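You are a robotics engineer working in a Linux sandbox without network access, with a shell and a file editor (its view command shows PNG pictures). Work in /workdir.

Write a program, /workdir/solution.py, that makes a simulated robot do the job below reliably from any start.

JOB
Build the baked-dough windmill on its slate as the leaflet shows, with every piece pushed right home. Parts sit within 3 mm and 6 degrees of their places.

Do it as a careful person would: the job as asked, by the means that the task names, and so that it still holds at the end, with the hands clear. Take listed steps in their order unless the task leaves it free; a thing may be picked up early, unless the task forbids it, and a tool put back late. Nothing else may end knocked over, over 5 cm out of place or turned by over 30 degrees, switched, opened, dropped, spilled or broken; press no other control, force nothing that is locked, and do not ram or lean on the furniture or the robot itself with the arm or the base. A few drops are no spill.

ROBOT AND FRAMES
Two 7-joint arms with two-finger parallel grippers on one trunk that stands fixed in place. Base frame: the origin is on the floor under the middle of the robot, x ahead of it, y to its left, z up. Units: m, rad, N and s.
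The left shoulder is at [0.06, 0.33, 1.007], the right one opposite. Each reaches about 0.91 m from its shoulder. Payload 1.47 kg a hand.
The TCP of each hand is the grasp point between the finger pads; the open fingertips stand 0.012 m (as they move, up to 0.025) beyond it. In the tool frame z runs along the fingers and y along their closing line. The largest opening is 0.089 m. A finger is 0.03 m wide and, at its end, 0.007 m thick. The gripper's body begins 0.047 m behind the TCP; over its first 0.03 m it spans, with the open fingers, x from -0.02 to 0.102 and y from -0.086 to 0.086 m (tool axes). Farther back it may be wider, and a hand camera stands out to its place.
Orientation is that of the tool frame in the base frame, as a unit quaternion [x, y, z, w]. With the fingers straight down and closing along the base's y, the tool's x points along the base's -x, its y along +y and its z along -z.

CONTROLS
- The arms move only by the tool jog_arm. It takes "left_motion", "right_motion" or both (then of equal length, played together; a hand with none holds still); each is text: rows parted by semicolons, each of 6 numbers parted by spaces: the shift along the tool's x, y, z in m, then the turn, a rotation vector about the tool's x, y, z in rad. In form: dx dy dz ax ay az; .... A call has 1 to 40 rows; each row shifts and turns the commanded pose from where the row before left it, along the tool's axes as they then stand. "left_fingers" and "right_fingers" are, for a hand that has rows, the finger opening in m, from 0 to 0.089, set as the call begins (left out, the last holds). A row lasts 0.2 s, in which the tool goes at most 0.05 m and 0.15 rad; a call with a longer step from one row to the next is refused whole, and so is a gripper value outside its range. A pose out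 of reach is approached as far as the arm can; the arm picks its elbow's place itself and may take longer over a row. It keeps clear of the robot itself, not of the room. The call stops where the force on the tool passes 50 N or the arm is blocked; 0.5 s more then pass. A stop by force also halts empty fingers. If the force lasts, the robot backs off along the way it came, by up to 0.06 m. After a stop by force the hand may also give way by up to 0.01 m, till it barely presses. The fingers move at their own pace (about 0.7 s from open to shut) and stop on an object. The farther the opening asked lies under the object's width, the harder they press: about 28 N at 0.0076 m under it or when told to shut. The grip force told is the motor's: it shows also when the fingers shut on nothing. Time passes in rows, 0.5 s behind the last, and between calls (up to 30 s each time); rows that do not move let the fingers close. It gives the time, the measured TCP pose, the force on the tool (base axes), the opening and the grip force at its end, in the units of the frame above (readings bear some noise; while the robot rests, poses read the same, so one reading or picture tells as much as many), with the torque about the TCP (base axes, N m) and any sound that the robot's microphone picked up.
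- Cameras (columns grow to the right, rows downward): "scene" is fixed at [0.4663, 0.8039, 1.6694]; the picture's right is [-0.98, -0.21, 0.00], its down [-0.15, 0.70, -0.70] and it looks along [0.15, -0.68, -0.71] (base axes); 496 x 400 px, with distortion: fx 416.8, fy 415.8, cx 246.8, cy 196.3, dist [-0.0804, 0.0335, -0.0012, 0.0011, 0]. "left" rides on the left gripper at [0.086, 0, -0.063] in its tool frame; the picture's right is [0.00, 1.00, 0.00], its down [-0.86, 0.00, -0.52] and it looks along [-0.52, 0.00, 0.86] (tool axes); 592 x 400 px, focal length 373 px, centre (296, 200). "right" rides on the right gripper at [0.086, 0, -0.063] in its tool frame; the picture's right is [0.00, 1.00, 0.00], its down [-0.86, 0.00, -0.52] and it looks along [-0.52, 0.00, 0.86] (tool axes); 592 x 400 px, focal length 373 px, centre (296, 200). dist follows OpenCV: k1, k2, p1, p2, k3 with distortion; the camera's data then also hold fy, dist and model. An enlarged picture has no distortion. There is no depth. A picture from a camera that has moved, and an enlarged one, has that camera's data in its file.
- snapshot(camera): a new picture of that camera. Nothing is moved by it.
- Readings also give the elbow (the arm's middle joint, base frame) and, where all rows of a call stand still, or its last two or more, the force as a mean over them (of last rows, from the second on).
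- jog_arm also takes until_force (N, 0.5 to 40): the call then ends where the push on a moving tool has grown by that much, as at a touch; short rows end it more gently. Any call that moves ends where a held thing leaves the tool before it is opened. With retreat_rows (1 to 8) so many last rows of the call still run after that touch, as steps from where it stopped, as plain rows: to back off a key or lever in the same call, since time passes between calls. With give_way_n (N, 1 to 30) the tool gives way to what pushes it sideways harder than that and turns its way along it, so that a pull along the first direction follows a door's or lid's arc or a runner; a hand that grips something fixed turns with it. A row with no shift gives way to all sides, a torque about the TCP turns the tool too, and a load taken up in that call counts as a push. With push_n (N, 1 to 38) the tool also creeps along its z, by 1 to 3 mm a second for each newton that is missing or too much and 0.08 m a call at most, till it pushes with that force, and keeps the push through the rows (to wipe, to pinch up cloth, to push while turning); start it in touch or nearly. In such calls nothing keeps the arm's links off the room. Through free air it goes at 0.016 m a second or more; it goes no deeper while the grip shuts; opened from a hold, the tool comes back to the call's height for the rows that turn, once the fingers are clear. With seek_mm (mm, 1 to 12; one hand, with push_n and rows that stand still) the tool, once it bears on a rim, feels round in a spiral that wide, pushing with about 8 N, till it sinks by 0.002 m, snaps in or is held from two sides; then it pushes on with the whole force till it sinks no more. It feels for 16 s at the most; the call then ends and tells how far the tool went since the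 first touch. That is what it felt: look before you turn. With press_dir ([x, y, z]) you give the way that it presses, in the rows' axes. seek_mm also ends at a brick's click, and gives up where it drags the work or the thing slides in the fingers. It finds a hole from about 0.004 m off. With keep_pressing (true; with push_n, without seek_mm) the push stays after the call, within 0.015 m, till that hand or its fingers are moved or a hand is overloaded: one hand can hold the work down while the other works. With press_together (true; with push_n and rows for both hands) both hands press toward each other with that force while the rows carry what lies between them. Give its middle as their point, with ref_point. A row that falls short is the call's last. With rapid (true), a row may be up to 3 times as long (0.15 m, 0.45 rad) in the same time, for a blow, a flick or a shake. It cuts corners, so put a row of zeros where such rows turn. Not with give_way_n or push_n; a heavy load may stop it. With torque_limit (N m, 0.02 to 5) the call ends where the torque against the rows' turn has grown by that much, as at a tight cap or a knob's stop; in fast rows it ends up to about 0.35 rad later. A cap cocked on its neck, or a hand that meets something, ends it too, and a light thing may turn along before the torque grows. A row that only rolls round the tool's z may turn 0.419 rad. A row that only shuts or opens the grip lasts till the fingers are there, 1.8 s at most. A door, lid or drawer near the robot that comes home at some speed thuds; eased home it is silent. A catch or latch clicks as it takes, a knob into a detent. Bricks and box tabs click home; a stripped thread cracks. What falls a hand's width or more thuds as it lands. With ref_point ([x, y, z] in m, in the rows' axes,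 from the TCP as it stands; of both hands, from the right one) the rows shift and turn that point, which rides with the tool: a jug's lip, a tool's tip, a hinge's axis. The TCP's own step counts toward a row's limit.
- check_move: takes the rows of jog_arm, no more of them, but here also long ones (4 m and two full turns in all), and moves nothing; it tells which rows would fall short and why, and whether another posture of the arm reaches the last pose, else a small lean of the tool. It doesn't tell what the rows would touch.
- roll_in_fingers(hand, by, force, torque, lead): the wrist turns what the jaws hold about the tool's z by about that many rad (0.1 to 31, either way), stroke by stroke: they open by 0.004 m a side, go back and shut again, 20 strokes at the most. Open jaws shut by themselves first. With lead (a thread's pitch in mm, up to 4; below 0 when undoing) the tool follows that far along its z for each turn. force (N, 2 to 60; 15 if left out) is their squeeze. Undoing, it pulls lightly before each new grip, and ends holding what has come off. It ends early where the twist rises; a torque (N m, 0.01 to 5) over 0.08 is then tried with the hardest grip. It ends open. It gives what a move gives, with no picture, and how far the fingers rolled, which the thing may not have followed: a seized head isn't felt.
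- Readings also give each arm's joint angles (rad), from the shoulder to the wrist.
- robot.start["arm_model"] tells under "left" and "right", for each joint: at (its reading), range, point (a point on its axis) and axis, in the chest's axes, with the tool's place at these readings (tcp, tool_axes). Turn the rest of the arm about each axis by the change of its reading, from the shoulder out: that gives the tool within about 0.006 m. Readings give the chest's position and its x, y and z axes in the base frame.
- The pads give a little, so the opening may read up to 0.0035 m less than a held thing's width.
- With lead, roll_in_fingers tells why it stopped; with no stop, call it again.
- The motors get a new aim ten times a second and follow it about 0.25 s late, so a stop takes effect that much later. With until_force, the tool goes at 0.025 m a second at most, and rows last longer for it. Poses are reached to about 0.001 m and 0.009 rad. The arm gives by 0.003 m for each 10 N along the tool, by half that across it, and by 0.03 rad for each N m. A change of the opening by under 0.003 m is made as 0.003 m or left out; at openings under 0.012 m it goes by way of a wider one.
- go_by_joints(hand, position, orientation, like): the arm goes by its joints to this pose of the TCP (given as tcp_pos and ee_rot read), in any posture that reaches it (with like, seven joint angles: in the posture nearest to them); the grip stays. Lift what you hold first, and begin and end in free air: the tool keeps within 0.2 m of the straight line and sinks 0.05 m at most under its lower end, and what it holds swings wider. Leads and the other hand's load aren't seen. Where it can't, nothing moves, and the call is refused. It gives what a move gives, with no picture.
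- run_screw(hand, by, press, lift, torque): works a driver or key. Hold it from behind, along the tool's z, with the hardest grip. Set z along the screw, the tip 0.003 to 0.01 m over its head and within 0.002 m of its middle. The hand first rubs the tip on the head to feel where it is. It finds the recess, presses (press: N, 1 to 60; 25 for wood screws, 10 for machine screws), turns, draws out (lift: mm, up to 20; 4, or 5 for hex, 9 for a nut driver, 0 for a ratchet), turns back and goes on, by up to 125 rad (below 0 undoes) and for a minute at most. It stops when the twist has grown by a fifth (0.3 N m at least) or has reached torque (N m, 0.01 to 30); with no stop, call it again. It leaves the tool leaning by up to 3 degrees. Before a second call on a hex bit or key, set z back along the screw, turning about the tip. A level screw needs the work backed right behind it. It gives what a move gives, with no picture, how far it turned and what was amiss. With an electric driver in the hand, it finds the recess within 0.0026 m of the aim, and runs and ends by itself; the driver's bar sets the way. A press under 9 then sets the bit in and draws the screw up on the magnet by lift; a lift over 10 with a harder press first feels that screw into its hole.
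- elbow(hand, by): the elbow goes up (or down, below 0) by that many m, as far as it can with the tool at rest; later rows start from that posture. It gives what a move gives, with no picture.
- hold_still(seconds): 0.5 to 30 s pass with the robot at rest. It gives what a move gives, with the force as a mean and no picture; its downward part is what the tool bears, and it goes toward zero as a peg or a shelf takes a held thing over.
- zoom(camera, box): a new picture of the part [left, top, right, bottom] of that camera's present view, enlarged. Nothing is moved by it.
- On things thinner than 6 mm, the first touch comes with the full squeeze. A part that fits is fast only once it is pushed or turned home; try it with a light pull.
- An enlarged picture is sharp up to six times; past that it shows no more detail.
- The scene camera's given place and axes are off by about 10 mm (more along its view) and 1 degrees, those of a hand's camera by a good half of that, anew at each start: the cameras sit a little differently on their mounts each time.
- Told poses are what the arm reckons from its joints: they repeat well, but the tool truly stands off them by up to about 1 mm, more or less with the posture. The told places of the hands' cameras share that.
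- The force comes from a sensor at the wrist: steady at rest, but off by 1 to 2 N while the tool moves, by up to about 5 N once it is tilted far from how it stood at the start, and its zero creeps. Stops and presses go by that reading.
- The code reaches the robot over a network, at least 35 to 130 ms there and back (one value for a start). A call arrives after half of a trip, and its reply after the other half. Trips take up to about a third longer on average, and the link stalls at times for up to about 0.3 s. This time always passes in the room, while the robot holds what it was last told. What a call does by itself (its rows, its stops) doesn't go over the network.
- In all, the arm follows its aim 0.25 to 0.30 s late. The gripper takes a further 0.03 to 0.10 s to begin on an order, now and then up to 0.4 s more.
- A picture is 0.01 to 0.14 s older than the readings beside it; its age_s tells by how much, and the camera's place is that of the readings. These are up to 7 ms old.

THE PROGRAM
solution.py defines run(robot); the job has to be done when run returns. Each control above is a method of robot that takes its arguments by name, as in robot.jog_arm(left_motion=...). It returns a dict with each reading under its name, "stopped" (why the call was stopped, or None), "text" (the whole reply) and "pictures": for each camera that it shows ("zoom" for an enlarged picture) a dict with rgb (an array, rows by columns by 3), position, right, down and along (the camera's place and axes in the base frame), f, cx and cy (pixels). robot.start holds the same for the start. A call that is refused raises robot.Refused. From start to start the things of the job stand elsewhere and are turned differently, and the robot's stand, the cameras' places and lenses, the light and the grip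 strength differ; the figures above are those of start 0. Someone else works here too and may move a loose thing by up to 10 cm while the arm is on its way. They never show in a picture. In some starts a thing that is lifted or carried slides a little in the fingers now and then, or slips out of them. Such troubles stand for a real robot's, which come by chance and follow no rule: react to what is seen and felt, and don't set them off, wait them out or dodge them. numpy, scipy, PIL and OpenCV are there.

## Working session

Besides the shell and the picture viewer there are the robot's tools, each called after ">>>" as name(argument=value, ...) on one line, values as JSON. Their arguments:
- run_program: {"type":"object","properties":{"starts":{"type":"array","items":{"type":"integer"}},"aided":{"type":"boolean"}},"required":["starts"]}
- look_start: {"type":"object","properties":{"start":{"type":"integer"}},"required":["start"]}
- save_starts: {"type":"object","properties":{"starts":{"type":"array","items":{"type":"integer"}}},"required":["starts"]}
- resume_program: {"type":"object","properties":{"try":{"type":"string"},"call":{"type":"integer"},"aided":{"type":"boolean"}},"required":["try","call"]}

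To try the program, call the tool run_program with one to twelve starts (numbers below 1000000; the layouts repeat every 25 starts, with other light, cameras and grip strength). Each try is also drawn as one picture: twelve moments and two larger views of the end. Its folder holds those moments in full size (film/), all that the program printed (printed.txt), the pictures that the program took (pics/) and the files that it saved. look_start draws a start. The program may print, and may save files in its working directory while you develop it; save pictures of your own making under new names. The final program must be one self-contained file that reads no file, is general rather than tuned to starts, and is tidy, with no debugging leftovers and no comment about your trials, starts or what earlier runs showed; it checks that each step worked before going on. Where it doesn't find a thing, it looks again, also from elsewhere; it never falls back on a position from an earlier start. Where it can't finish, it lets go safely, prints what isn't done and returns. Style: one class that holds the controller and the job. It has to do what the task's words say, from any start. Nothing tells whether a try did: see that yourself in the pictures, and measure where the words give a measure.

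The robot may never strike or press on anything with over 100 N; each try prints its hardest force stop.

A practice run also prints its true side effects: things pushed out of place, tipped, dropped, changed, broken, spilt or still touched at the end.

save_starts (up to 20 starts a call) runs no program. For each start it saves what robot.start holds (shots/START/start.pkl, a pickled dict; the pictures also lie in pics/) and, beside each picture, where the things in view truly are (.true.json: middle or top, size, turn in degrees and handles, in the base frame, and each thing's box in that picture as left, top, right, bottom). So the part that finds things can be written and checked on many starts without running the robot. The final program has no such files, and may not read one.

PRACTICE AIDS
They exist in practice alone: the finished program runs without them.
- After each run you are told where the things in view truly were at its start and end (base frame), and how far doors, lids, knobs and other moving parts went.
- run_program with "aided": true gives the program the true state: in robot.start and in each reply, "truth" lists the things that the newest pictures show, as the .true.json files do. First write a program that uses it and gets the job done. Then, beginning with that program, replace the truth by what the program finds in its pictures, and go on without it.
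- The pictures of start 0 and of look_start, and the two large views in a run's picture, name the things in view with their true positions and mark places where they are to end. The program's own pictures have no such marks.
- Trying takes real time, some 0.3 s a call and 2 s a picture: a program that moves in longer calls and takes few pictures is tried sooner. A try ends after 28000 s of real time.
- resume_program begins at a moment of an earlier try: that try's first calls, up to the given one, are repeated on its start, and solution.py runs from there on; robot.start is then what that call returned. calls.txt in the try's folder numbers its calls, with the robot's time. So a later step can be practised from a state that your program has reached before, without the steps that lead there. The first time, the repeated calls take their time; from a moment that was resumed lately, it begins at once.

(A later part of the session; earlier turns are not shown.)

```bash
cd /workdir && wc -l src/*.py && cat src/a_geom.py src/b_arm.py
```

```text
   213 src/a_geom.py
    77 src/b_arm.py
   134 src/c_parts.py
   199 src/d_sight.py
   221 src/e_hunt.py
   139 src/f_plan.py
   916 src/g_main.py
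  1899 total
"""Builds the baked-dough windmill on its slate, in the order of the leaflet."""
from functools import lru_cache
from itertools import compress, islice, product
from types import SimpleNamespace

import cv2
import numpy as np
from scipy.spatial import ConvexHull, KDTree
from scipy.spatial.transform import Rotation

MM = 0.001
DEG = np.pi / 180
X, Y, Z = np.eye(3)
RANDOM = np.random.default_rng(0)
cv2.setNumThreads(1)


# ---------------------------------------------------------------- poses

def pose(place=(0, 0, 0), turn=(0, 0, 0)):
    """4 x 4 poses from places and rotation vectors."""
    place, turn = np.broadcast_arrays(np.asarray(place, float), np.asarray(turn, float))
    out = np.tile(np.eye(4), (*place.shape[:-1], 1, 1))
    out[..., :3, :3] = Rotation.from_rotvec(turn.reshape(-1, 3).copy()).as_matrix().reshape(*place.shape, 3)
    out[..., :3, 3] = place
    return out


def framed(place, x, y, z):
    """A pose from its place and its three axes."""
    return pose(place, Rotation.from_matrix(np.column_stack([x, y, z])).as_rotvec())


def at_mm(x, y, z):
    return pose(np.array([x, y, z]) * MM)


def spin(axis, degrees):
    return pose(turn=np.multiply.outer(np.radians(degrees), axis))


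def shifted(frame, by):
    return pose(by) @ frame


def inv(frame):
    out = frame.copy()
    out[..., :3, :3] = frame[..., :3, :3].swapaxes(-1, -2)
    out[..., :3, 3] = -np.einsum('...ij,...j->...i', out[..., :3, :3], frame[..., :3, 3])
    return out


def apply(frame, points):
    return np.asarray(points) @ frame[..., :3, :3].swapaxes(-1, -2) + (frame[..., None, :3, 3] if frame.ndim > 2 else frame[:3, 3])


def length(vectors):
    return np.sqrt(np.einsum('...i,...i', vectors, vectors))


def unit(vectors):
    return vectors / np.maximum(length(vectors), 1e-12)[..., None]


def turn_of(frame):
    return Rotation.from_matrix(frame[..., :3, :3]).as_rotvec()


def nudged(frame, about, change):
    """Poses shifted and turned about a point by six numbers each."""
    return pose(about + change[..., :3], change[..., 3:]) @ pose(-about) @ frame


def upright(up):
    """The least turn that brings a direction to the vertical."""
    axis = np.cross(up, Z)
    return pose(turn=(unit(axis) if length(axis) > 1e-6 else X) * np.arccos(np.clip(up[2], -1, 1)))


def levelled(frame, height):
    """A pose set upright at a height."""
    return pose([*frame[:2, 3], height], Z * np.arctan2(frame[1, 0], frame[0, 0]))


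def directions(count):
    """Evenly spread unit vectors."""
    z = 1 - (2 * np.arange(count) + 1) / count
    angles = np.arange(count) * np.pi * (3 - np.sqrt(5))
    return np.column_stack([np.sqrt(1 - z * z) * np.cos(angles), np.sqrt(1 - z * z) * np.sin(angles), z])


# ---------------------------------------------------------------- shapes (given in mm)

def solid(corners, colour=None, ragged=False):
    """A convex body with its face planes and edges; a ragged one has no clean outline."""
    hull = ConvexHull(np.asarray(corners, float) * MM)
    edges = []
    for i, (face, beside) in enumerate(zip(hull.simplices, hull.neighbors)):
        for k, j in enumerate(beside):
            one, other = hull.equations[i, :3], hull.equations[j, :3]
            if j > i and one @ other < 0.9999 and not ragged:
                edges.append((*hull.points[np.delete(face, k)], one, other))
    planes = hull.equations[np.unique(hull.equations.round(5), axis=0, return_index=True)[1]]
    return SimpleNamespace(corners=hull.points[hull.vertices], planes=planes, edges=edges, colour=colour,
                           faces=hull.points[hull.simplices], normals=hull.equations[:, :3])


def box(xs, ys, zs):
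    """The corners of a box; a single number is a width about zero."""
    return np.array(list(product(*[(-s / 2, s / 2) if np.isscalar(s) else s for s in (xs, ys, zs)])), float)


def block(xs, ys, zs, colour=None):
    return solid(box(xs, ys, zs), colour)


def ring(radius, z, sides, centre=(0, 0)):
    """A circle, or a square or octagon that measures radius from its middle to its sides."""
    angles = (np.arange(sides) + 0.5) * 2 * np.pi / sides
    reach = radius / np.cos(np.pi / sides) if sides <= 8 else radius
    return np.column_stack([centre[0] + reach * np.cos(angles), centre[1] + reach * np.sin(angles), np.full(sides, z)])


def turned(profile, colour=None, sides=24, centre=(0, 0), ragged=False):
    """A convex body about the z axis, from (radius, z) pairs."""
    return solid(np.vstack([ring(r, z, sides, centre) for r, z in profile]), colour, ragged)


def slab(outline, axis, span, colour=None, ragged=False):
    """A convex outline drawn out along an axis."""
    return solid(np.vstack([np.insert(np.asarray(outline, float), axis, s, axis=1) for s in span]), colour, ragged)


def gap_to(body, points):
    """How far points lie outside a convex body, at the least (below zero: inside)."""
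    return (np.tensordot(body.planes[:, :3], points, (1, -1)).T + body.planes[:, 3]).T.max(axis=0)


def inside(solids, holes, points):
    filled = np.any([gap_to(s, points) < 0 for s in solids], axis=0)
    return filled & ~np.any([gap_to(h, points) < 0 for h in holes], axis=0) if holes else filled


def along_edge(a, b, spacing):
    count = max(1, round(length(b - a) / spacing))
    return [(*(a + (b - a) * (i + 0.5) / count), *unit(b - a)) for i in range(count)]


def shape(solids, holes=(), lines=(), spacing=2.0):
    """Solids less holes, with points along all edges and over the skin; lines are painted loops."""
    rows = np.array([(*sample, *one, *other, one @ other < 0.5) for body in (*solids, *holes)
                     for a, b, one, other in body.edges for sample in along_edge(a, b, spacing * MM)])
    angles = (np.arange(16) + 0.37) * np.pi / 8
    round_edge = np.cos(angles)[:, None] * rows[:, None, 6:9] + np.sin(angles)[:, None] * np.cross(rows[:, 3:6], rows[:, 6:9])[:, None]
    filled = inside(solids, holes, rows[:, None, :3] + 0.2 * MM * round_edge).sum(axis=1)
    rows = rows[(filled > 0) & np.where(rows[:, 12] > 0, (filled < 16) & (filled != 8), filled <= 8)]
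    painted = [(*sample, *np.zeros(6), 1) for loop in lines for a, b in zip(loop * MM, np.roll(loop, 1, axis=0) * MM)
               for sample in along_edge(a, b, spacing * MM)]
    rows = np.vstack([rows, *painted])
    skin, normals, colours = [], [], []
    for body in solids:
        areas = length(np.cross(*(body.faces[:, 1:] - body.faces[:, :1]).swapaxes(0, 1))) / 2
        picks = RANDOM.choice(len(areas), int(areas.sum() / (2 * spacing * MM) ** 2) + 4, p=areas / areas.sum())
        points = np.einsum('ni,nij->nj', RANDOM.dirichlet(np.ones(3), len(picks)), body.faces[picks])
        outward = body.normals[picks]
        bare = ~inside(solids, holes, points + 0.2 * MM * outward) & inside(solids, holes, points - 0.2 * MM * outward)
        skin.append(points[bare])
        normals.append(outward[bare])
        colours += [body.colour] * bare.sum()
    corners = np.vstack([s.corners for s in solids])
    middle = (corners.min(axis=0) + corners.max(axis=0)) / 2
    return SimpleNamespace(solids=list(solids), holes=list(holes), points=rows[:, :3], along=rows[:, 3:6], one=rows[:, 6:9],
                           other=rows[:, 9:12], sharp=rows[:, 12] > 0, skin=np.vstack(skin), normals=np.vstack(normals),
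                           colours=np.array(colours), corners=corners, feet=corners[ConvexHull(corners).vertices], middle=middle, radius=length(corners - middle).max(),
                           cloud=np.vstack([rows[::2 if spacing < 3 else 1, :3], *skin, corners]), aspects=None)


def crossing(body, points, rays, margin):
    """Where rays enter and leave a convex body."""
    slope = body.planes[:, :3] @ rays.T + 1e-12
    at = (margin - body.planes[:, 3:] - body.planes[:, :3] @ points.T) / slope
    return np.where(slope < 0, at, -np.inf).max(axis=0), np.where(slope < 0, np.inf, at).min(axis=0)


def hides(form, points, eye, margin=-0.05 * MM):
    """Which points the shape hides from the eye; all in the shape's own frame."""
    hidden = np.zeros(len(points), bool)
    rays = unit(eye - points)
    near = length(np.cross(form.middle - points, rays)) < form.radius + abs(margin)
    points, rays = points[near], rays[near]
    if len(points):
        gaps = [crossing(h, points, rays, 0.1 * MM) for h in form.holes]
        for body in form.solids:
            first, last = crossing(body, points, rays, margin)
            first, last = np.maximum(first, 0.2 * MM), np.minimum(last, length(eye - points))
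            met = last > first
            for begin, end in gaps:
                met &= ~((begin <= first) & (end >= last))
            hidden[near] |= met
    return hidden


def stances(form, alike, tilt=0.0):
    """The turns in which a shape rests on a flat top, and does so still when that is tilted by some angle."""
    filling = RANDOM.uniform(form.corners.min(axis=0), form.corners.max(axis=0), (20000, 3))
    centre = filling[inside(form.solids, form.holes, filling)].mean(axis=0)
    hull, ups = solid(form.corners / MM), []
    for plane in hull.planes:
        round_foot = apply(inv(upright(-plane[:3])), np.column_stack([ring(tilt, 0, 12)[:, :2], np.full(12, -1)]))
        feet = centre - (plane[:3] @ centre + plane[3]) * round_foot
        if gap_to(hull, feet).max() < 0.02 * MM and all((alike[:, :3, :3] @ -plane[:3] @ up).max() < np.cos(8 * DEG) for up in ups):
            ups.append(-plane[:3])
    return [upright(up) for up in ups]


# ---------------------------------------------------------------- arm

def arm_model(start, hand):
    told = start['arm_model'][hand]
    chest = framed(start['chest position'], *start['chest axes'])
    arm = SimpleNamespace(at=np.array(told['at']), limits=np.array(told['range']), points=apply(chest, told['point']),
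                          axes=unit(np.array(told['axis']) @ chest[:3, :3].T), tool=chest @ framed(told['tcp'], *told['tool_axes']))
    tool, points, axes = (part[0] for part in forward(arm, np.zeros((1, 7))))
    arm.at, arm.tool, arm.points, arm.axes = np.zeros(7), tool, points, axes
    arm.shoulder, arm.sense = points[1], np.sign(axes.sum(axis=1))
    return arm


def forward(arm, angles):
    """Tool poses, joint places and joint axes for rows of joint angles."""
    frames = np.tile(np.eye(4), (len(angles), 1, 1))
    points, axes = [], []
    for point, axis, change in zip(arm.points, arm.axes, (angles - arm.at).T):
        points.append(frames[:, :3, :3] @ point + frames[:, :3, 3])
        axes.append(frames[:, :3, :3] @ axis)
        step = np.tile(np.eye(4), (len(angles), 1, 1))
        step[:, :3, :3] = Rotation.from_rotvec(change[:, None] * axis).as_matrix()
        step[:, :3, 3] = point - step[:, :3, :3] @ point
        frames = frames @ step
    return frames @ arm.tool, np.stack(points, axis=1), np.stack(axes, axis=1)


def posture(arm, tools):
    """Elbow-up joint angles for tool poses, and the room (m) that each leaves to full stretch."""
    upper, fore = arm.points[3] - arm.shoulder, arm.points[5] - arm.points[3]
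    hand = arm.tool[:3, 3] - arm.points[5]
    long_upper, long_fore = np.linalg.norm(upper), np.linalg.norm(fore)
    along = tools[:, :3, 2]
    foot = tools[:, :3, 3] - hand[2] * along - arm.shoulder
    inward = -foot
    for _ in range(12):
        wrist = foot - hand[0] * unit(inward - along * (inward * along).sum(axis=1, keepdims=True))
        far = np.linalg.norm(wrist, axis=1)
        swing = np.arctan2(wrist[:, 1], wrist[:, 0])
        span = np.clip(far, 0.1, long_upper + long_fore - 1e-6)
        bend = np.arccos((span ** 2 - long_upper ** 2 - long_fore ** 2) / (2 * long_upper * long_fore))
        lean = np.arccos(wrist[:, 2] / far) - np.arctan2(long_fore * np.sin(bend), long_upper + long_fore * np.cos(bend))
        pitch = lean + bend - np.arctan2(fore[0], fore[2])
        forearm = Rotation.from_euler('ZY', np.column_stack([swing, pitch])).as_matrix()
        inward = -forearm[:, :, 2]
    rest = forearm.swapaxes(1, 2) @ tools[:, :3, :3] @ arm.tool[:3, :3].T
    roll = np.arctan2(rest[:, 1, 2], rest[:, 0, 2])
    flex = np.arccos(np.clip(rest[:, 2, 2], -1, 1))
    twist = np.arctan2(rest[:, 2, 1], -rest[:, 2, 0])
    lean = lean - np.arctan2(upper[0], upper[2])
    angles = np.column_stack([swing, lean, 0 * lean, pitch - lean, roll, flex, twist]) * arm.sense
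    return angles, long_upper + long_fore - far


def miss(tools, goals):
    return np.concatenate([goals[:, :3, 3] - tools[:, :3, 3], turn_of(goals[:, :3, :3] @ tools[:, :3, :3].swapaxes(1, 2))], axis=1)


def follow(arm, angles, goals):
    """One least-motion step of the joints toward the goals, as the arm itself makes it."""
    tools, points, axes = forward(arm, angles)
    rates = np.concatenate([np.cross(axes, tools[:, None, :3, 3] - points), axes], axis=2)
    pull = np.linalg.solve(rates.swapaxes(1, 2) @ rates + 1e-5 * np.eye(6), miss(tools, goals)[..., None])
    return angles + (rates @ pull)[..., 0]


def at_ease(arm, angles, goals):
    """Whether postures meet their goals well within the limits and clear of the arm's own foot."""
    tools, points, _ = forward(arm, angles)
    error = miss(tools, goals)
    wrist = points[:, 5] - arm.shoulder
    return ((np.linalg.norm(error[:, :3], axis=1) < 0.004) & (np.linalg.norm(error[:, 3:], axis=1) < 0.02)
            & np.all((angles > arm.limits[:, 0] + 0.12) & (angles < arm.limits[:, 1] - 0.12), axis=1)
            & (angles[:, 3] < 2.75) & (angles[:, 5] > 0.15) & (angles[:, 5] < 2.7)
            & (np.linalg.norm(wrist[:, :2], axis=1) > np.where(wrist[:, 2] < 0.1, 0.2, 0.14)))
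```

```bash
cd /workdir && cat src/c_parts.py src/d_sight.py
```

```text
# ---------------------------------------------------------------- the kit
# Every piece is drawn as it is mounted: z points away from its seat, y to the back of the mill.

TABLE = 0.74
HOLE = 10.5
TOWER = np.array([0, 25, 0]) * MM


def tab(colour):
    return solid(np.vstack([box(30, 8, (0, -6.5)), box(27, 6, (-9, -9))]), colour)


def slot(x, y, z=0, across=False):
    wide, deep = (4.6, 15.6) if across else (15.6, 4.6)
    return block((x - wide, x + wide), (y - deep, y + deep), (z - HOLE, z))


def bore(x, y, radius, z=0, depth=HOLE):
    return turned([(radius, z - depth), (radius, z)], centre=(x, y))


def rounded(wide, deep, radius):
    arc = ring(radius, 0, 24)[:, :2]
    return arc + np.sign(arc) * (np.array([wide, deep]) / 2 - radius)


def wall(wide, patches):
    return shape([block(wide - 0.8, 7.6, (0, 51.8), 'brown'), tab('brown')] + [slab(p, 1, (-4.1, 4.1), 'dark') for p in patches])


def window(x):
    return [(x - 7, 20), (x + 7, 20), (x - 7, 36), (x + 7, 36)]


def fence():
    pickets = [slab([(x - 3.4, 0), (x + 3.4, 0), (x - 3.4, 29), (x + 3.4, 29), (x, 33.6)], 1, (-3.6, 3.6), 'gold')
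               for x in np.arange(-25, 26, 12.5)]
    return shape([block(61, 8, (0, 6), 'gold'), block(61, 5.5, (18.2, 25), 'gold'), tab('gold')] + pickets)


def peg(wide, foot, colour):
    return turned([(wide / 2, foot), (wide / 2, foot + 8.5), (wide / 2 - 1.5, foot + 11)], colour, 4)


def storey(foot, socket, wide, colour):
    return shape([turned([(foot / 2 - 0.2, 0.2), (foot / 2 - 4.1, 29.8)], colour, 8), peg(wide, 29.8, colour)],
                 [block(socket + 1.2, socket + 1.2, (0.2, 12))])


def roof():
    dome = turned([(28, 0), (28, 29.8), (20, 41), (10, 48)], 'dark', 8)
    fan = slab(ring(18, 0, 16, (62, 30))[:, :2], 0, (-6, 6), 'brown', ragged=True)
    return shape([dome, block(14, (28, 59.6), (9.2, 23), 'dark'), fan],
                 [block(23.2, 23.2, (0, 12)), block(11.2, (-28, 16), (14.4, 25.6)), bore(0, 0, 4.5, 48, 15)],
                 [np.insert(ring(half, 0, 4, (0, 20))[:, :2], 1, -28.4, axis=1) for half in (6.4, 7.7)])


def sail(colour):
    solids, holes = [turned([(15.8, 0.1), (15.8, 9.9)], colour, 32), block(196, 7.5, (1.8, 8.2), colour)], [block(11.2, 11.2, (0.1, 9.9))]
    for s in (-1, 1):
        solids.append(block((31 * s, 97 * s), (0, 28.8 * s), (2.8, 7.2), colour))
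        holes += [block((s * x, s * (x + 8.8)), (s * y, s * (y + 8.8)), (2.8, 7.2)) for x in 34.8 + 12.45 * np.arange(5) for y in (4.3, 16.7)]
    return shape(solids, holes)


def piece(form, folds, grips, flips=False, sunk=None):
    """A kind of piece: its shape, the turns that leave it alike, where it may be held, how deep its foot goes into a hole."""
    alike = spin(Z, np.arange(folds) * 360 / folds)
    if flips:
        alike = np.vstack([alike, alike @ pose(form.middle) @ spin(X, 180) @ pose(-form.middle)])
    return SimpleNamespace(form=form, alike=alike, grips=grips, sunk=sunk, stances=stances(form, alike), steady=stances(form, alike, 0.17), holds=None)


def grip(axis, xs, ys, zs, cost=0.0, turns=(0,)):
    """Two opposite faces of a box that the pads may press, closing along an axis."""
    return [SimpleNamespace(axis=axis, corners=box(xs, ys, zs) * MM, cost=cost, turn=spin(Z, t)) for t in turns]


def kit():
    door = [(-12, 2), (12, 2)] + [(12 * np.cos(a), 28 + 12 * np.sin(a)) for a in np.linspace(0, np.pi, 9)]
    base = shape([slab(rounded(236, 176, 16), 2, (-12, 0), 'brown'), block(250, 190, (-22, -12), 'slate')],
                 [slot(0, y) for y in (61, -11, -25)] + [slot(x, 25, across=True) for x in (-36, 36)]
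                 + [slot(x, -70) for x in (-72, 72)] + [bore(-90, 30, 9.6), bore(90, 58, 15.6), bore(90, -2, 15.6)], spacing=3)
    step = shape([block(35.5, (-11.6, 7.6), (0, 6.6), 'gold'), block(35.5, (-2.2, 7.6), (6.6, 13.4), 'gold'), tab('gold')], spacing=1.5)
    sack = shape([turned([(13, 0), (15, 3), (15, 23), (13, 26.5), (5, 33.5)], 'flour'), turned([(7.2, 33.5), (7.2, 37)], 'dark', 16),
                  turned([(5, 36), (10.5, 42.8)], 'flour', 16, ragged=True)], spacing=1.5)
    sheaf = shape([turned([(9, 0), (9, 30)], 'brown'), turned([(10.5, 30), (10.5, 33)], 'dark'), turned([(9, 33), (15, 55)], 'brown'),
                   turned([(16, 55), (19.5, 62), (20, 70), (12, 73)], 'gold', 16, ragged=True)], spacing=1.5)
    finial = shape([turned([(4, 0), (4, 14)], 'gold', 16), turned([(4, 14), (8.5, 18), (8.5, 26.5), (2, 36)], 'gold')], spacing=1)
    deck = shape([turned([(28, -9), (31, -5), (31, 0)], 'gold', 4), turned([(59.8, 0), (59.8, 7)], 'gold', 8), peg(36, 7, 'gold')],
                 lines=[ring(r, 7.4, 8) for r in (54.5, 57.5)], spacing=2.5)
    axle = shape([turned([(3.5, -42), (4.9, -39.5), (4.9, 51.5), (3.5, 54)], 'brown', 4), block(17.6, 17.6, (0.2, 11.8), 'brown')], spacing=1.5)
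    cap = shape([turned([(13, 0.2), (13, 9.8)], 'brown', 32)], [block(11.2, 11.2, (0.2, 9.8))], spacing=1)
    wide_wall = grip(1, 78, 8, (0, 52)) + grip(0, 80, 6, (0, 52), 1.0)
    hub = grip(1, 1, 32, (0, 10)) + grip(1, 1, 32, (0, 10), 0.3, (-60, -45, -30, -15, 15, 30, 45, 60))
    return {
        'base': piece(base, 1, []),
        'rack': piece(shape([block(208, 199, (-14, 0), 'wood')], spacing=4), 2, []),
        'two-window wall': piece(wall(80, [window(-18), window(18)]), 2, wide_wall, sunk=0),
        'door wall': piece(wall(80, [door]), 2, wide_wall, sunk=0),
        'one-window wall': piece(wall(63, [window(0)]), 2, grip(1, 60, 8, (0, 52)) + grip(0, 62.8, 6, (0, 52), 1.0), sunk=0),
        'flour sack': piece(sack, 24, grip(1, 1, 30, (3, 23))),
        'doorstep': piece(step, 1, grip(0, 36, (-8, 7), (0, 12)) + grip(1, 34, (-12, 8), (0, 6), 0.3)
                          + grip(2, 27, (-2, 3), (-9, 14), 0.6), sunk=0),
        'wheat sheaf': piece(sheaf, 24, grip(1, 1, 39.5, (58, 71)) + grip(1, 1, 18, (2, 29), 0.5), sunk=HOLE),
        'picket fence': piece(fence(), 2, grip(1, 56, 7.5, (0, 29)) + grip(0, 62, 6, (0, 24), 1.0), sunk=0),
        'gallery deck': piece(deck, 4, grip(1, 34, 36, (7, 15.5)) + grip(1, 56, 62, (-5, 0), 1.5)),
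        'large storey': piece(storey(72, 36, 30, 'brown'), 4, grip(1, 28, 30, (30, 38.5)) + grip(1, 26, 71, (1, 12), 1.5)),
        'medium storey': piece(storey(64, 30, 25, 'brown'), 4, grip(1, 23, 25, (30, 38.5)) + grip(1, 23, 63, (1, 12), 1.5)),
        'small storey': piece(storey(56, 25, 22, 'brown'), 4, grip(1, 20, 22, (30, 38.5)) + grip(1, 20, 55, (1, 12), 1.5)),
        'roof': piece(roof(), 1, grip(0, 56, 23, (0, 30))),
        'finial': piece(finial, 24, grip(1, 1, 17, (18, 27)), sunk=HOLE),
        'axle': piece(axle, 4, grip(1, 16, 18, (0, 12)), flips=True),
        'dark sail': piece(sail('dark'), 2, hub),
        'light sail': piece(sail('gold'), 2, hub),
        'hub cap': piece(cap, 4, grip(1, 1, 26, (0, 10), 0, range(0, 90, 15)), flips=True),
    }


def leaflet():
    """The pieces in their order: each with what carries it, its seat on that, and how far (mm) it goes in."""
    across = spin(Z, 90)
    return [('two-window wall', 'base', at_mm(0, 61.5, 0), 9), ('door wall', 'base', at_mm(0, -11.5, 0), 9),
            ('one-window wall', 'base', at_mm(-36.3, 25, 0) @ across, 52), ('one-window wall', 'base', at_mm(36.3, 25, 0) @ across, 52),
            ('flour sack', 'base', at_mm(90, 58, -HOLE), HOLE), ('flour sack', 'base', at_mm(90, -2, -HOLE), HOLE),
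            ('doorstep', 'base', at_mm(0, -25, 0), 9), ('wheat sheaf', 'base', at_mm(-90, 30, -HOLE), HOLE),
            ('picket fence', 'base', at_mm(-72, -70, 0), 9), ('picket fence', 'base', at_mm(72, -70, 0), 9),
            ('gallery deck', 'base', at_mm(0, 25, 52), 9), ('large storey', 'gallery deck', at_mm(0, 0, 7), 11),
            ('medium storey', 'large storey', at_mm(0, 0, 30), 11), ('small storey', 'medium storey', at_mm(0, 0, 30), 11),
            ('roof', 'small storey', at_mm(0, 0, 30), 11), ('finial', 'roof', at_mm(0, 0, 34.6), 14),
            ('axle', 'roof', at_mm(0, -28, 20) @ spin(X, 90), 42), ('dark sail', 'axle', at_mm(0, 0, 12), 42),
            ('light sail', 'axle', at_mm(0, 0, 22) @ across, 32), ('hub cap', 'axle', at_mm(0, 0, 32), 22)]


# ---------------------------------------------------------------- gripper

CAMERA = framed([0.086, 0, -0.063], Y, [-0.8566, 0, -0.516], [-0.516, 0, 0.8566])


FINGER_EDGES = np.array([[(-14.6, 0, -5), (-14.6, 0, -25)], [(-11, -0.25, -1.2), (11, -0.25, -1.2)],
                         [(15, 2.6, -0.8), (15, 6, -0.8)], [(15.6, 7.2, -4), (15.6, 7.2, -12)]]) * MM


def tip(opening):
    """How far the fingertips stand beyond the TCP."""
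    return np.sqrt(0.055 ** 2 - (0.035465 - (0.0887 - opening) / 2) ** 2) - 0.030039


def finger_solids(opening):
    inner, end = opening / 2 / MM, tip(opening) / MM
    solids = []
    for s in (-1, 1):
        for ys, half, front in (((0, 1.7), 15, end - 1.2), ((1.7, 6.5), 15.6, end)):
            outline = [(-half, end - 40), (half, end - 40)] + [(side * (half - 3 + 3 * np.cos(a)), front - 3 + 3 * np.sin(a))
                                                                for side in (-1, 1) for a in np.linspace(0, np.pi / 2, 3)]
            solids.append(slab(outline, 1, [s * (inner + y) for y in ys]))
        solids.append(solid(box(16, (s * inner, s * (inner + 14)), (end - 44, end - 8)), ragged=True))
    return solids


@lru_cache(maxsize=None)
def fingers(opening):
    return shape(finger_solids(opening))


@lru_cache(maxsize=None)
def gripper(wide, narrow):
    """The room that the whole hand takes up while its fingers go between two openings (mm)."""
    inner, outer, end = narrow / 2, wide / 2, tip(narrow * MM) / MM
    pads = [block(31.2, (s * inner, s * (outer + 6.7)), (end - 40, end - 3)) for s in (-1, 1)]
    pads += [solid(np.vstack([box(across, (s * inner, s * (outer + 6.7)), (z, z)) for across, z in ((31.2, end - 3), (26, end))])) for s in (-1, 1)]
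    backs = [block(16, (s * inner, s * (outer + 14)), (end - 46, end - 8)) for s in (-1, 1)]
    links = [solid(np.vstack([box(28, (s * inner, s * (outer + 20)), (end - 42, end - 42)), box(28, (s * 14, s * (53 + 0.75 * outer)), (-60, -46)),
                              box(28, (s * inner, s * (53 + 0.75 * outer)), (-40, -40))])) for s in (-1, 1)]
    body = solid(np.vstack([box(50, 104, (-47, -75)), box(76, 104, (-110, -150))]))
    solids = [*pads, *backs, *links, body, block((-55, -25), 60, (-130, -70)), block((25, 112), 50, (-95, -47)),
              turned([(47, -150), (47, -290)], sides=12)]
    corners = np.vstack([s.corners for s in solids])
    return SimpleNamespace(solids=solids, holes=[], corners=corners, middle=np.array([0, 0, -0.13]), radius=0.18)


# ---------------------------------------------------------------- pictures

def view_of(picture, hand, place, opening, lenses):
    """The picture of a hand whose TCP is at a place; lenses holds how each camera truly sits and how it shows the dough."""
    tool = framed(place, picture['right'], picture['down'], picture['along']) @ pose(turn=-turn_of(CAMERA))
    image = cv2.GaussianBlur(np.asarray(picture['rgb'], np.float32), (0, 0), 0.8)
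    return SimpleNamespace(hand=hand, told=tool @ CAMERA, tool=tool, lenses=lenses, opening=opening, image=image, focal=picture['f'],
                           centre=np.float32([picture['cx'], picture['cy']]) - 0.5, size=np.array(image.shape[1::-1]), maps=None,
                           screens=[(fingers(round(opening, 3)), tool, 2.5 * MM)])


def camera(view):
    return view.told @ view.lenses[view.hand].mount


def pixels(view, points):
    """Where points in the camera's frame appear."""
    return view.centre + view.focal * points[..., :2] / np.maximum(points[..., 2:], 1e-3)


def in_picture(view, spots, border=4):
    return np.all((spots > border) & (spots < view.size - 1 - border), axis=-1)


def sampled(image, spots):
    flat = spots.reshape(-1, spots.shape[-2], 2).astype(np.float32)
    return cv2.remap(image, flat[..., 0], flat[..., 1], cv2.INTER_LINEAR, borderMode=cv2.BORDER_REPLICATE).reshape(*spots.shape[:-1], -1)


def outline(form, eye, most=2000):
    """The edge samples of a shape that an eye in the shape's frame sees."""
    rays = eye - form.points
    index = np.flatnonzero(form.sharp | ((rays * form.one).sum(axis=1) * (rays * form.other).sum(axis=1) < 0))
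    index = index[::len(index) // most + 1]
    return index[~hides(form, form.points[index], eye)]


def unhidden(view, points, others):
    """Which points of the room the picture shows, past the fingers and other things."""
    eye = camera(view)
    seen = in_picture(view, pixels(view, apply(inv(eye), points)))
    rays = unit(points - eye[:3, 3])
    for form, frame, margin in others:
        way = apply(frame, form.middle) - eye[:3, 3]
        near = seen & (way @ way - (rays @ way) ** 2 < (form.radius + abs(margin)) ** 2)
        if near.any():
            back = inv(frame)
            seen[near] = ~hides(form, apply(back, points[near]), apply(back, eye[:3, 3]), margin)
    return seen


def sighting(view, form, frame, others, most=2000):
    """The edge points of a thing that a picture should show, with their directions."""
    index = outline(form, apply(np.linalg.inv(frame), camera(view)[:3, 3]), most)
    index = index[unhidden(view, apply(frame, form.points[index]), others)]
    return SimpleNamespace(view=view, points=form.points[index], along=form.along[index])


def merged(view, sightings):
    """One sighting in the room's frame from several, each with its thing's pose."""
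    return SimpleNamespace(view=view, points=np.vstack([np.zeros((0, 3))] + [apply(frame, seen.points) for seen, frame in sightings]),
                           along=np.vstack([np.zeros((0, 3))] + [seen.along @ frame[:3, :3].T for seen, frame in sightings]))


def finger_sighting(view):
    ends = FINGER_EDGES + [0, view.opening / 2, tip(view.opening)]
    rows = np.array([sample for side in (-1, 1) for a, b in ends * [1, side, 1] for sample in along_edge(a, b, 0.5 * MM)])
    rows = rows[in_picture(view, pixels(view, apply(inv(camera(view)) @ view.tool, rows[:, :3])), 10)]
    return SimpleNamespace(view=view, points=rows[:, :3], along=rows[:, 3:])


def projected(view, points, along):
    """Pixels and unit normals of edge points in the camera's frame."""
    spots = pixels(view, points)
    ahead = unit(pixels(view, points + 0.1 * MM * along) - spots)
    return spots, np.stack([-ahead[..., 1], ahead[..., 0]], axis=-1)


def nearest_edges(view, spots, normals, reach):
    """How far across each spot the picture has an edge, in pixels, and how clear that edge is (0 to 1)."""
    steps = np.arange(-np.ceil(reach) - 1, np.ceil(reach) + 1.1, 0.5)
    line = spots[:, None] + steps[:, None] * normals[:, None]
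    profile = sum(sampled(view.image, line + k * (normals[:, None, ::-1] * [1, -1])) for k in (-1.5, 0, 1.5)) / 3
    slope = length(profile[:, 2:] - profile[:, :-2])
    contrast = slope / (profile[:, 1:-1].mean(axis=2) + 30)
    peaks = (slope[:, 1:-1] >= slope[:, 2:]) & (slope[:, 1:-1] > slope[:, :-2])
    merit = peaks * np.sqrt(np.minimum(contrast[:, 1:-1], 0.3)) * np.exp(-(steps[2:-2] / reach) ** 2)
    row, best = np.arange(len(spots)), merit.argmax(axis=1) + 1
    before, at, after = (slope[row, best + k] for k in (-1, 0, 1))
    between = np.clip(0.25 * (before - after) / np.minimum(before - 2 * at + after, -1e-6), -0.5, 0.5)
    return steps[best + 1] + between, peaks.any(axis=1) / (1 + (0.06 / (contrast[row, best] + 1e-6)) ** 2)


def best_slide(view, spots, normals, reach):
    """The shift, of up to reach pixels, that lays most of some edge points on edges."""
    some = slice(None, None, len(spots) // 300 + 1)
    layers = np.rint(np.arctan2(-normals[some, 0], normals[some, 1]) * 8 / np.pi).astype(int) % 8
    shifts = spots_within([-reach] * 2, [reach + 1] * 2, max(2, reach // 16)).reshape(-1, 2)
    marks = looked_up(view, evidence(view, shadow_of(view, []), max(2, reach / 10)), layers, *(spots[some].T[:, None] + shifts.T[..., None])).mean(axis=1)
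    return shifts[np.argmax(marks - 0.06 * (length(shifts) / reach) ** 2)]


def adjust(sightings, placing, spread, reaches, numbers, expected=0):
    """Fits numbers, within about spread of what is expected, so that placing(numbers) lays each sighting on its picture's edges.

    There is one round for each reach (pixels); with a wide one, each sighting is first slid as a whole.
    """
    for sweep in reaches:
        reach = sweep if sweep < 16 else 6
        frames = placing(numbers)
        trials = [placing(numbers + 1e-6 * one) for one in np.eye(len(spread))]
        rates, errors, weights = [np.zeros((0, len(spread)))], [[]], [[]]
        for i, seen in enumerate(sightings):
            if len(seen.points):
                spots, normals = projected(seen.view, apply(frames[i], seen.points), seen.along @ frames[i][:3, :3].T)
                slide = best_slide(seen.view, spots, normals, sweep) if sweep > reach else np.zeros(2)
                offsets, clarity = nearest_edges(seen.view, spots + slide, normals, reach)
                moved = pixels(seen.view, apply(np.array([t[i] for t in trials]), seen.points))
                rates.append(((moved - spots) * normals).sum(axis=2).T / 1e-6)
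                errors.append(offsets + normals @ slide)
                weights.append(clarity * min(1, 60 / len(spots)) / 0.6 ** 2)
        rates, errors, weights = np.vstack(rates), np.concatenate(errors), np.concatenate(weights)
        step = np.zeros(len(spread))
        for scale in (sweep, *[0.35 * reach] * 4) if sweep > reach else [0.35 * reach] * 4:
            trust = weights / (1 + ((errors - rates @ step) / scale) ** 2)
            firmness = (rates.T * trust) @ rates + np.diag(1 / spread ** 2)
            step = np.linalg.solve(firmness, (rates.T * trust) @ errors - (numbers - expected) / spread ** 2)
        numbers = numbers + step
    return numbers


def agreement(sightings, frames):
    """How well edges that should show do show (0 to 1), and how many should."""
    marks = [[]]
    for seen, frame in zip(sightings, frames):
        if len(seen.points):
            offsets, clarity = nearest_edges(seen.view, *projected(seen.view, apply(frame, seen.points), seen.along @ frame[:3, :3].T), 1.5)
            marks.append(clarity * np.exp(-(offsets / 1.3) ** 2))
    marks = np.concatenate(marks)
    return marks.sum() / (len(marks) + 5), len(marks)


def refine(views, form, frame, spread, reaches, others=()):
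    """The pose near a given one at which a shape fits the pictures best, how well it fits, and the number of its edge points in view."""
    about = apply(frame, form.middle)
    backs = [inv(camera(view)) for view in views]
    seen = [sighting(view, form, frame, [*view.screens, *others], 400) for view in views]
    numbers = adjust(seen, lambda change: [back @ nudged(frame, about, change) for back in backs], np.asarray(spread), reaches, np.zeros(6))
    frame = nudged(frame, about, numbers)
    return frame, *agreement(seen, [back @ frame for back in backs])
```

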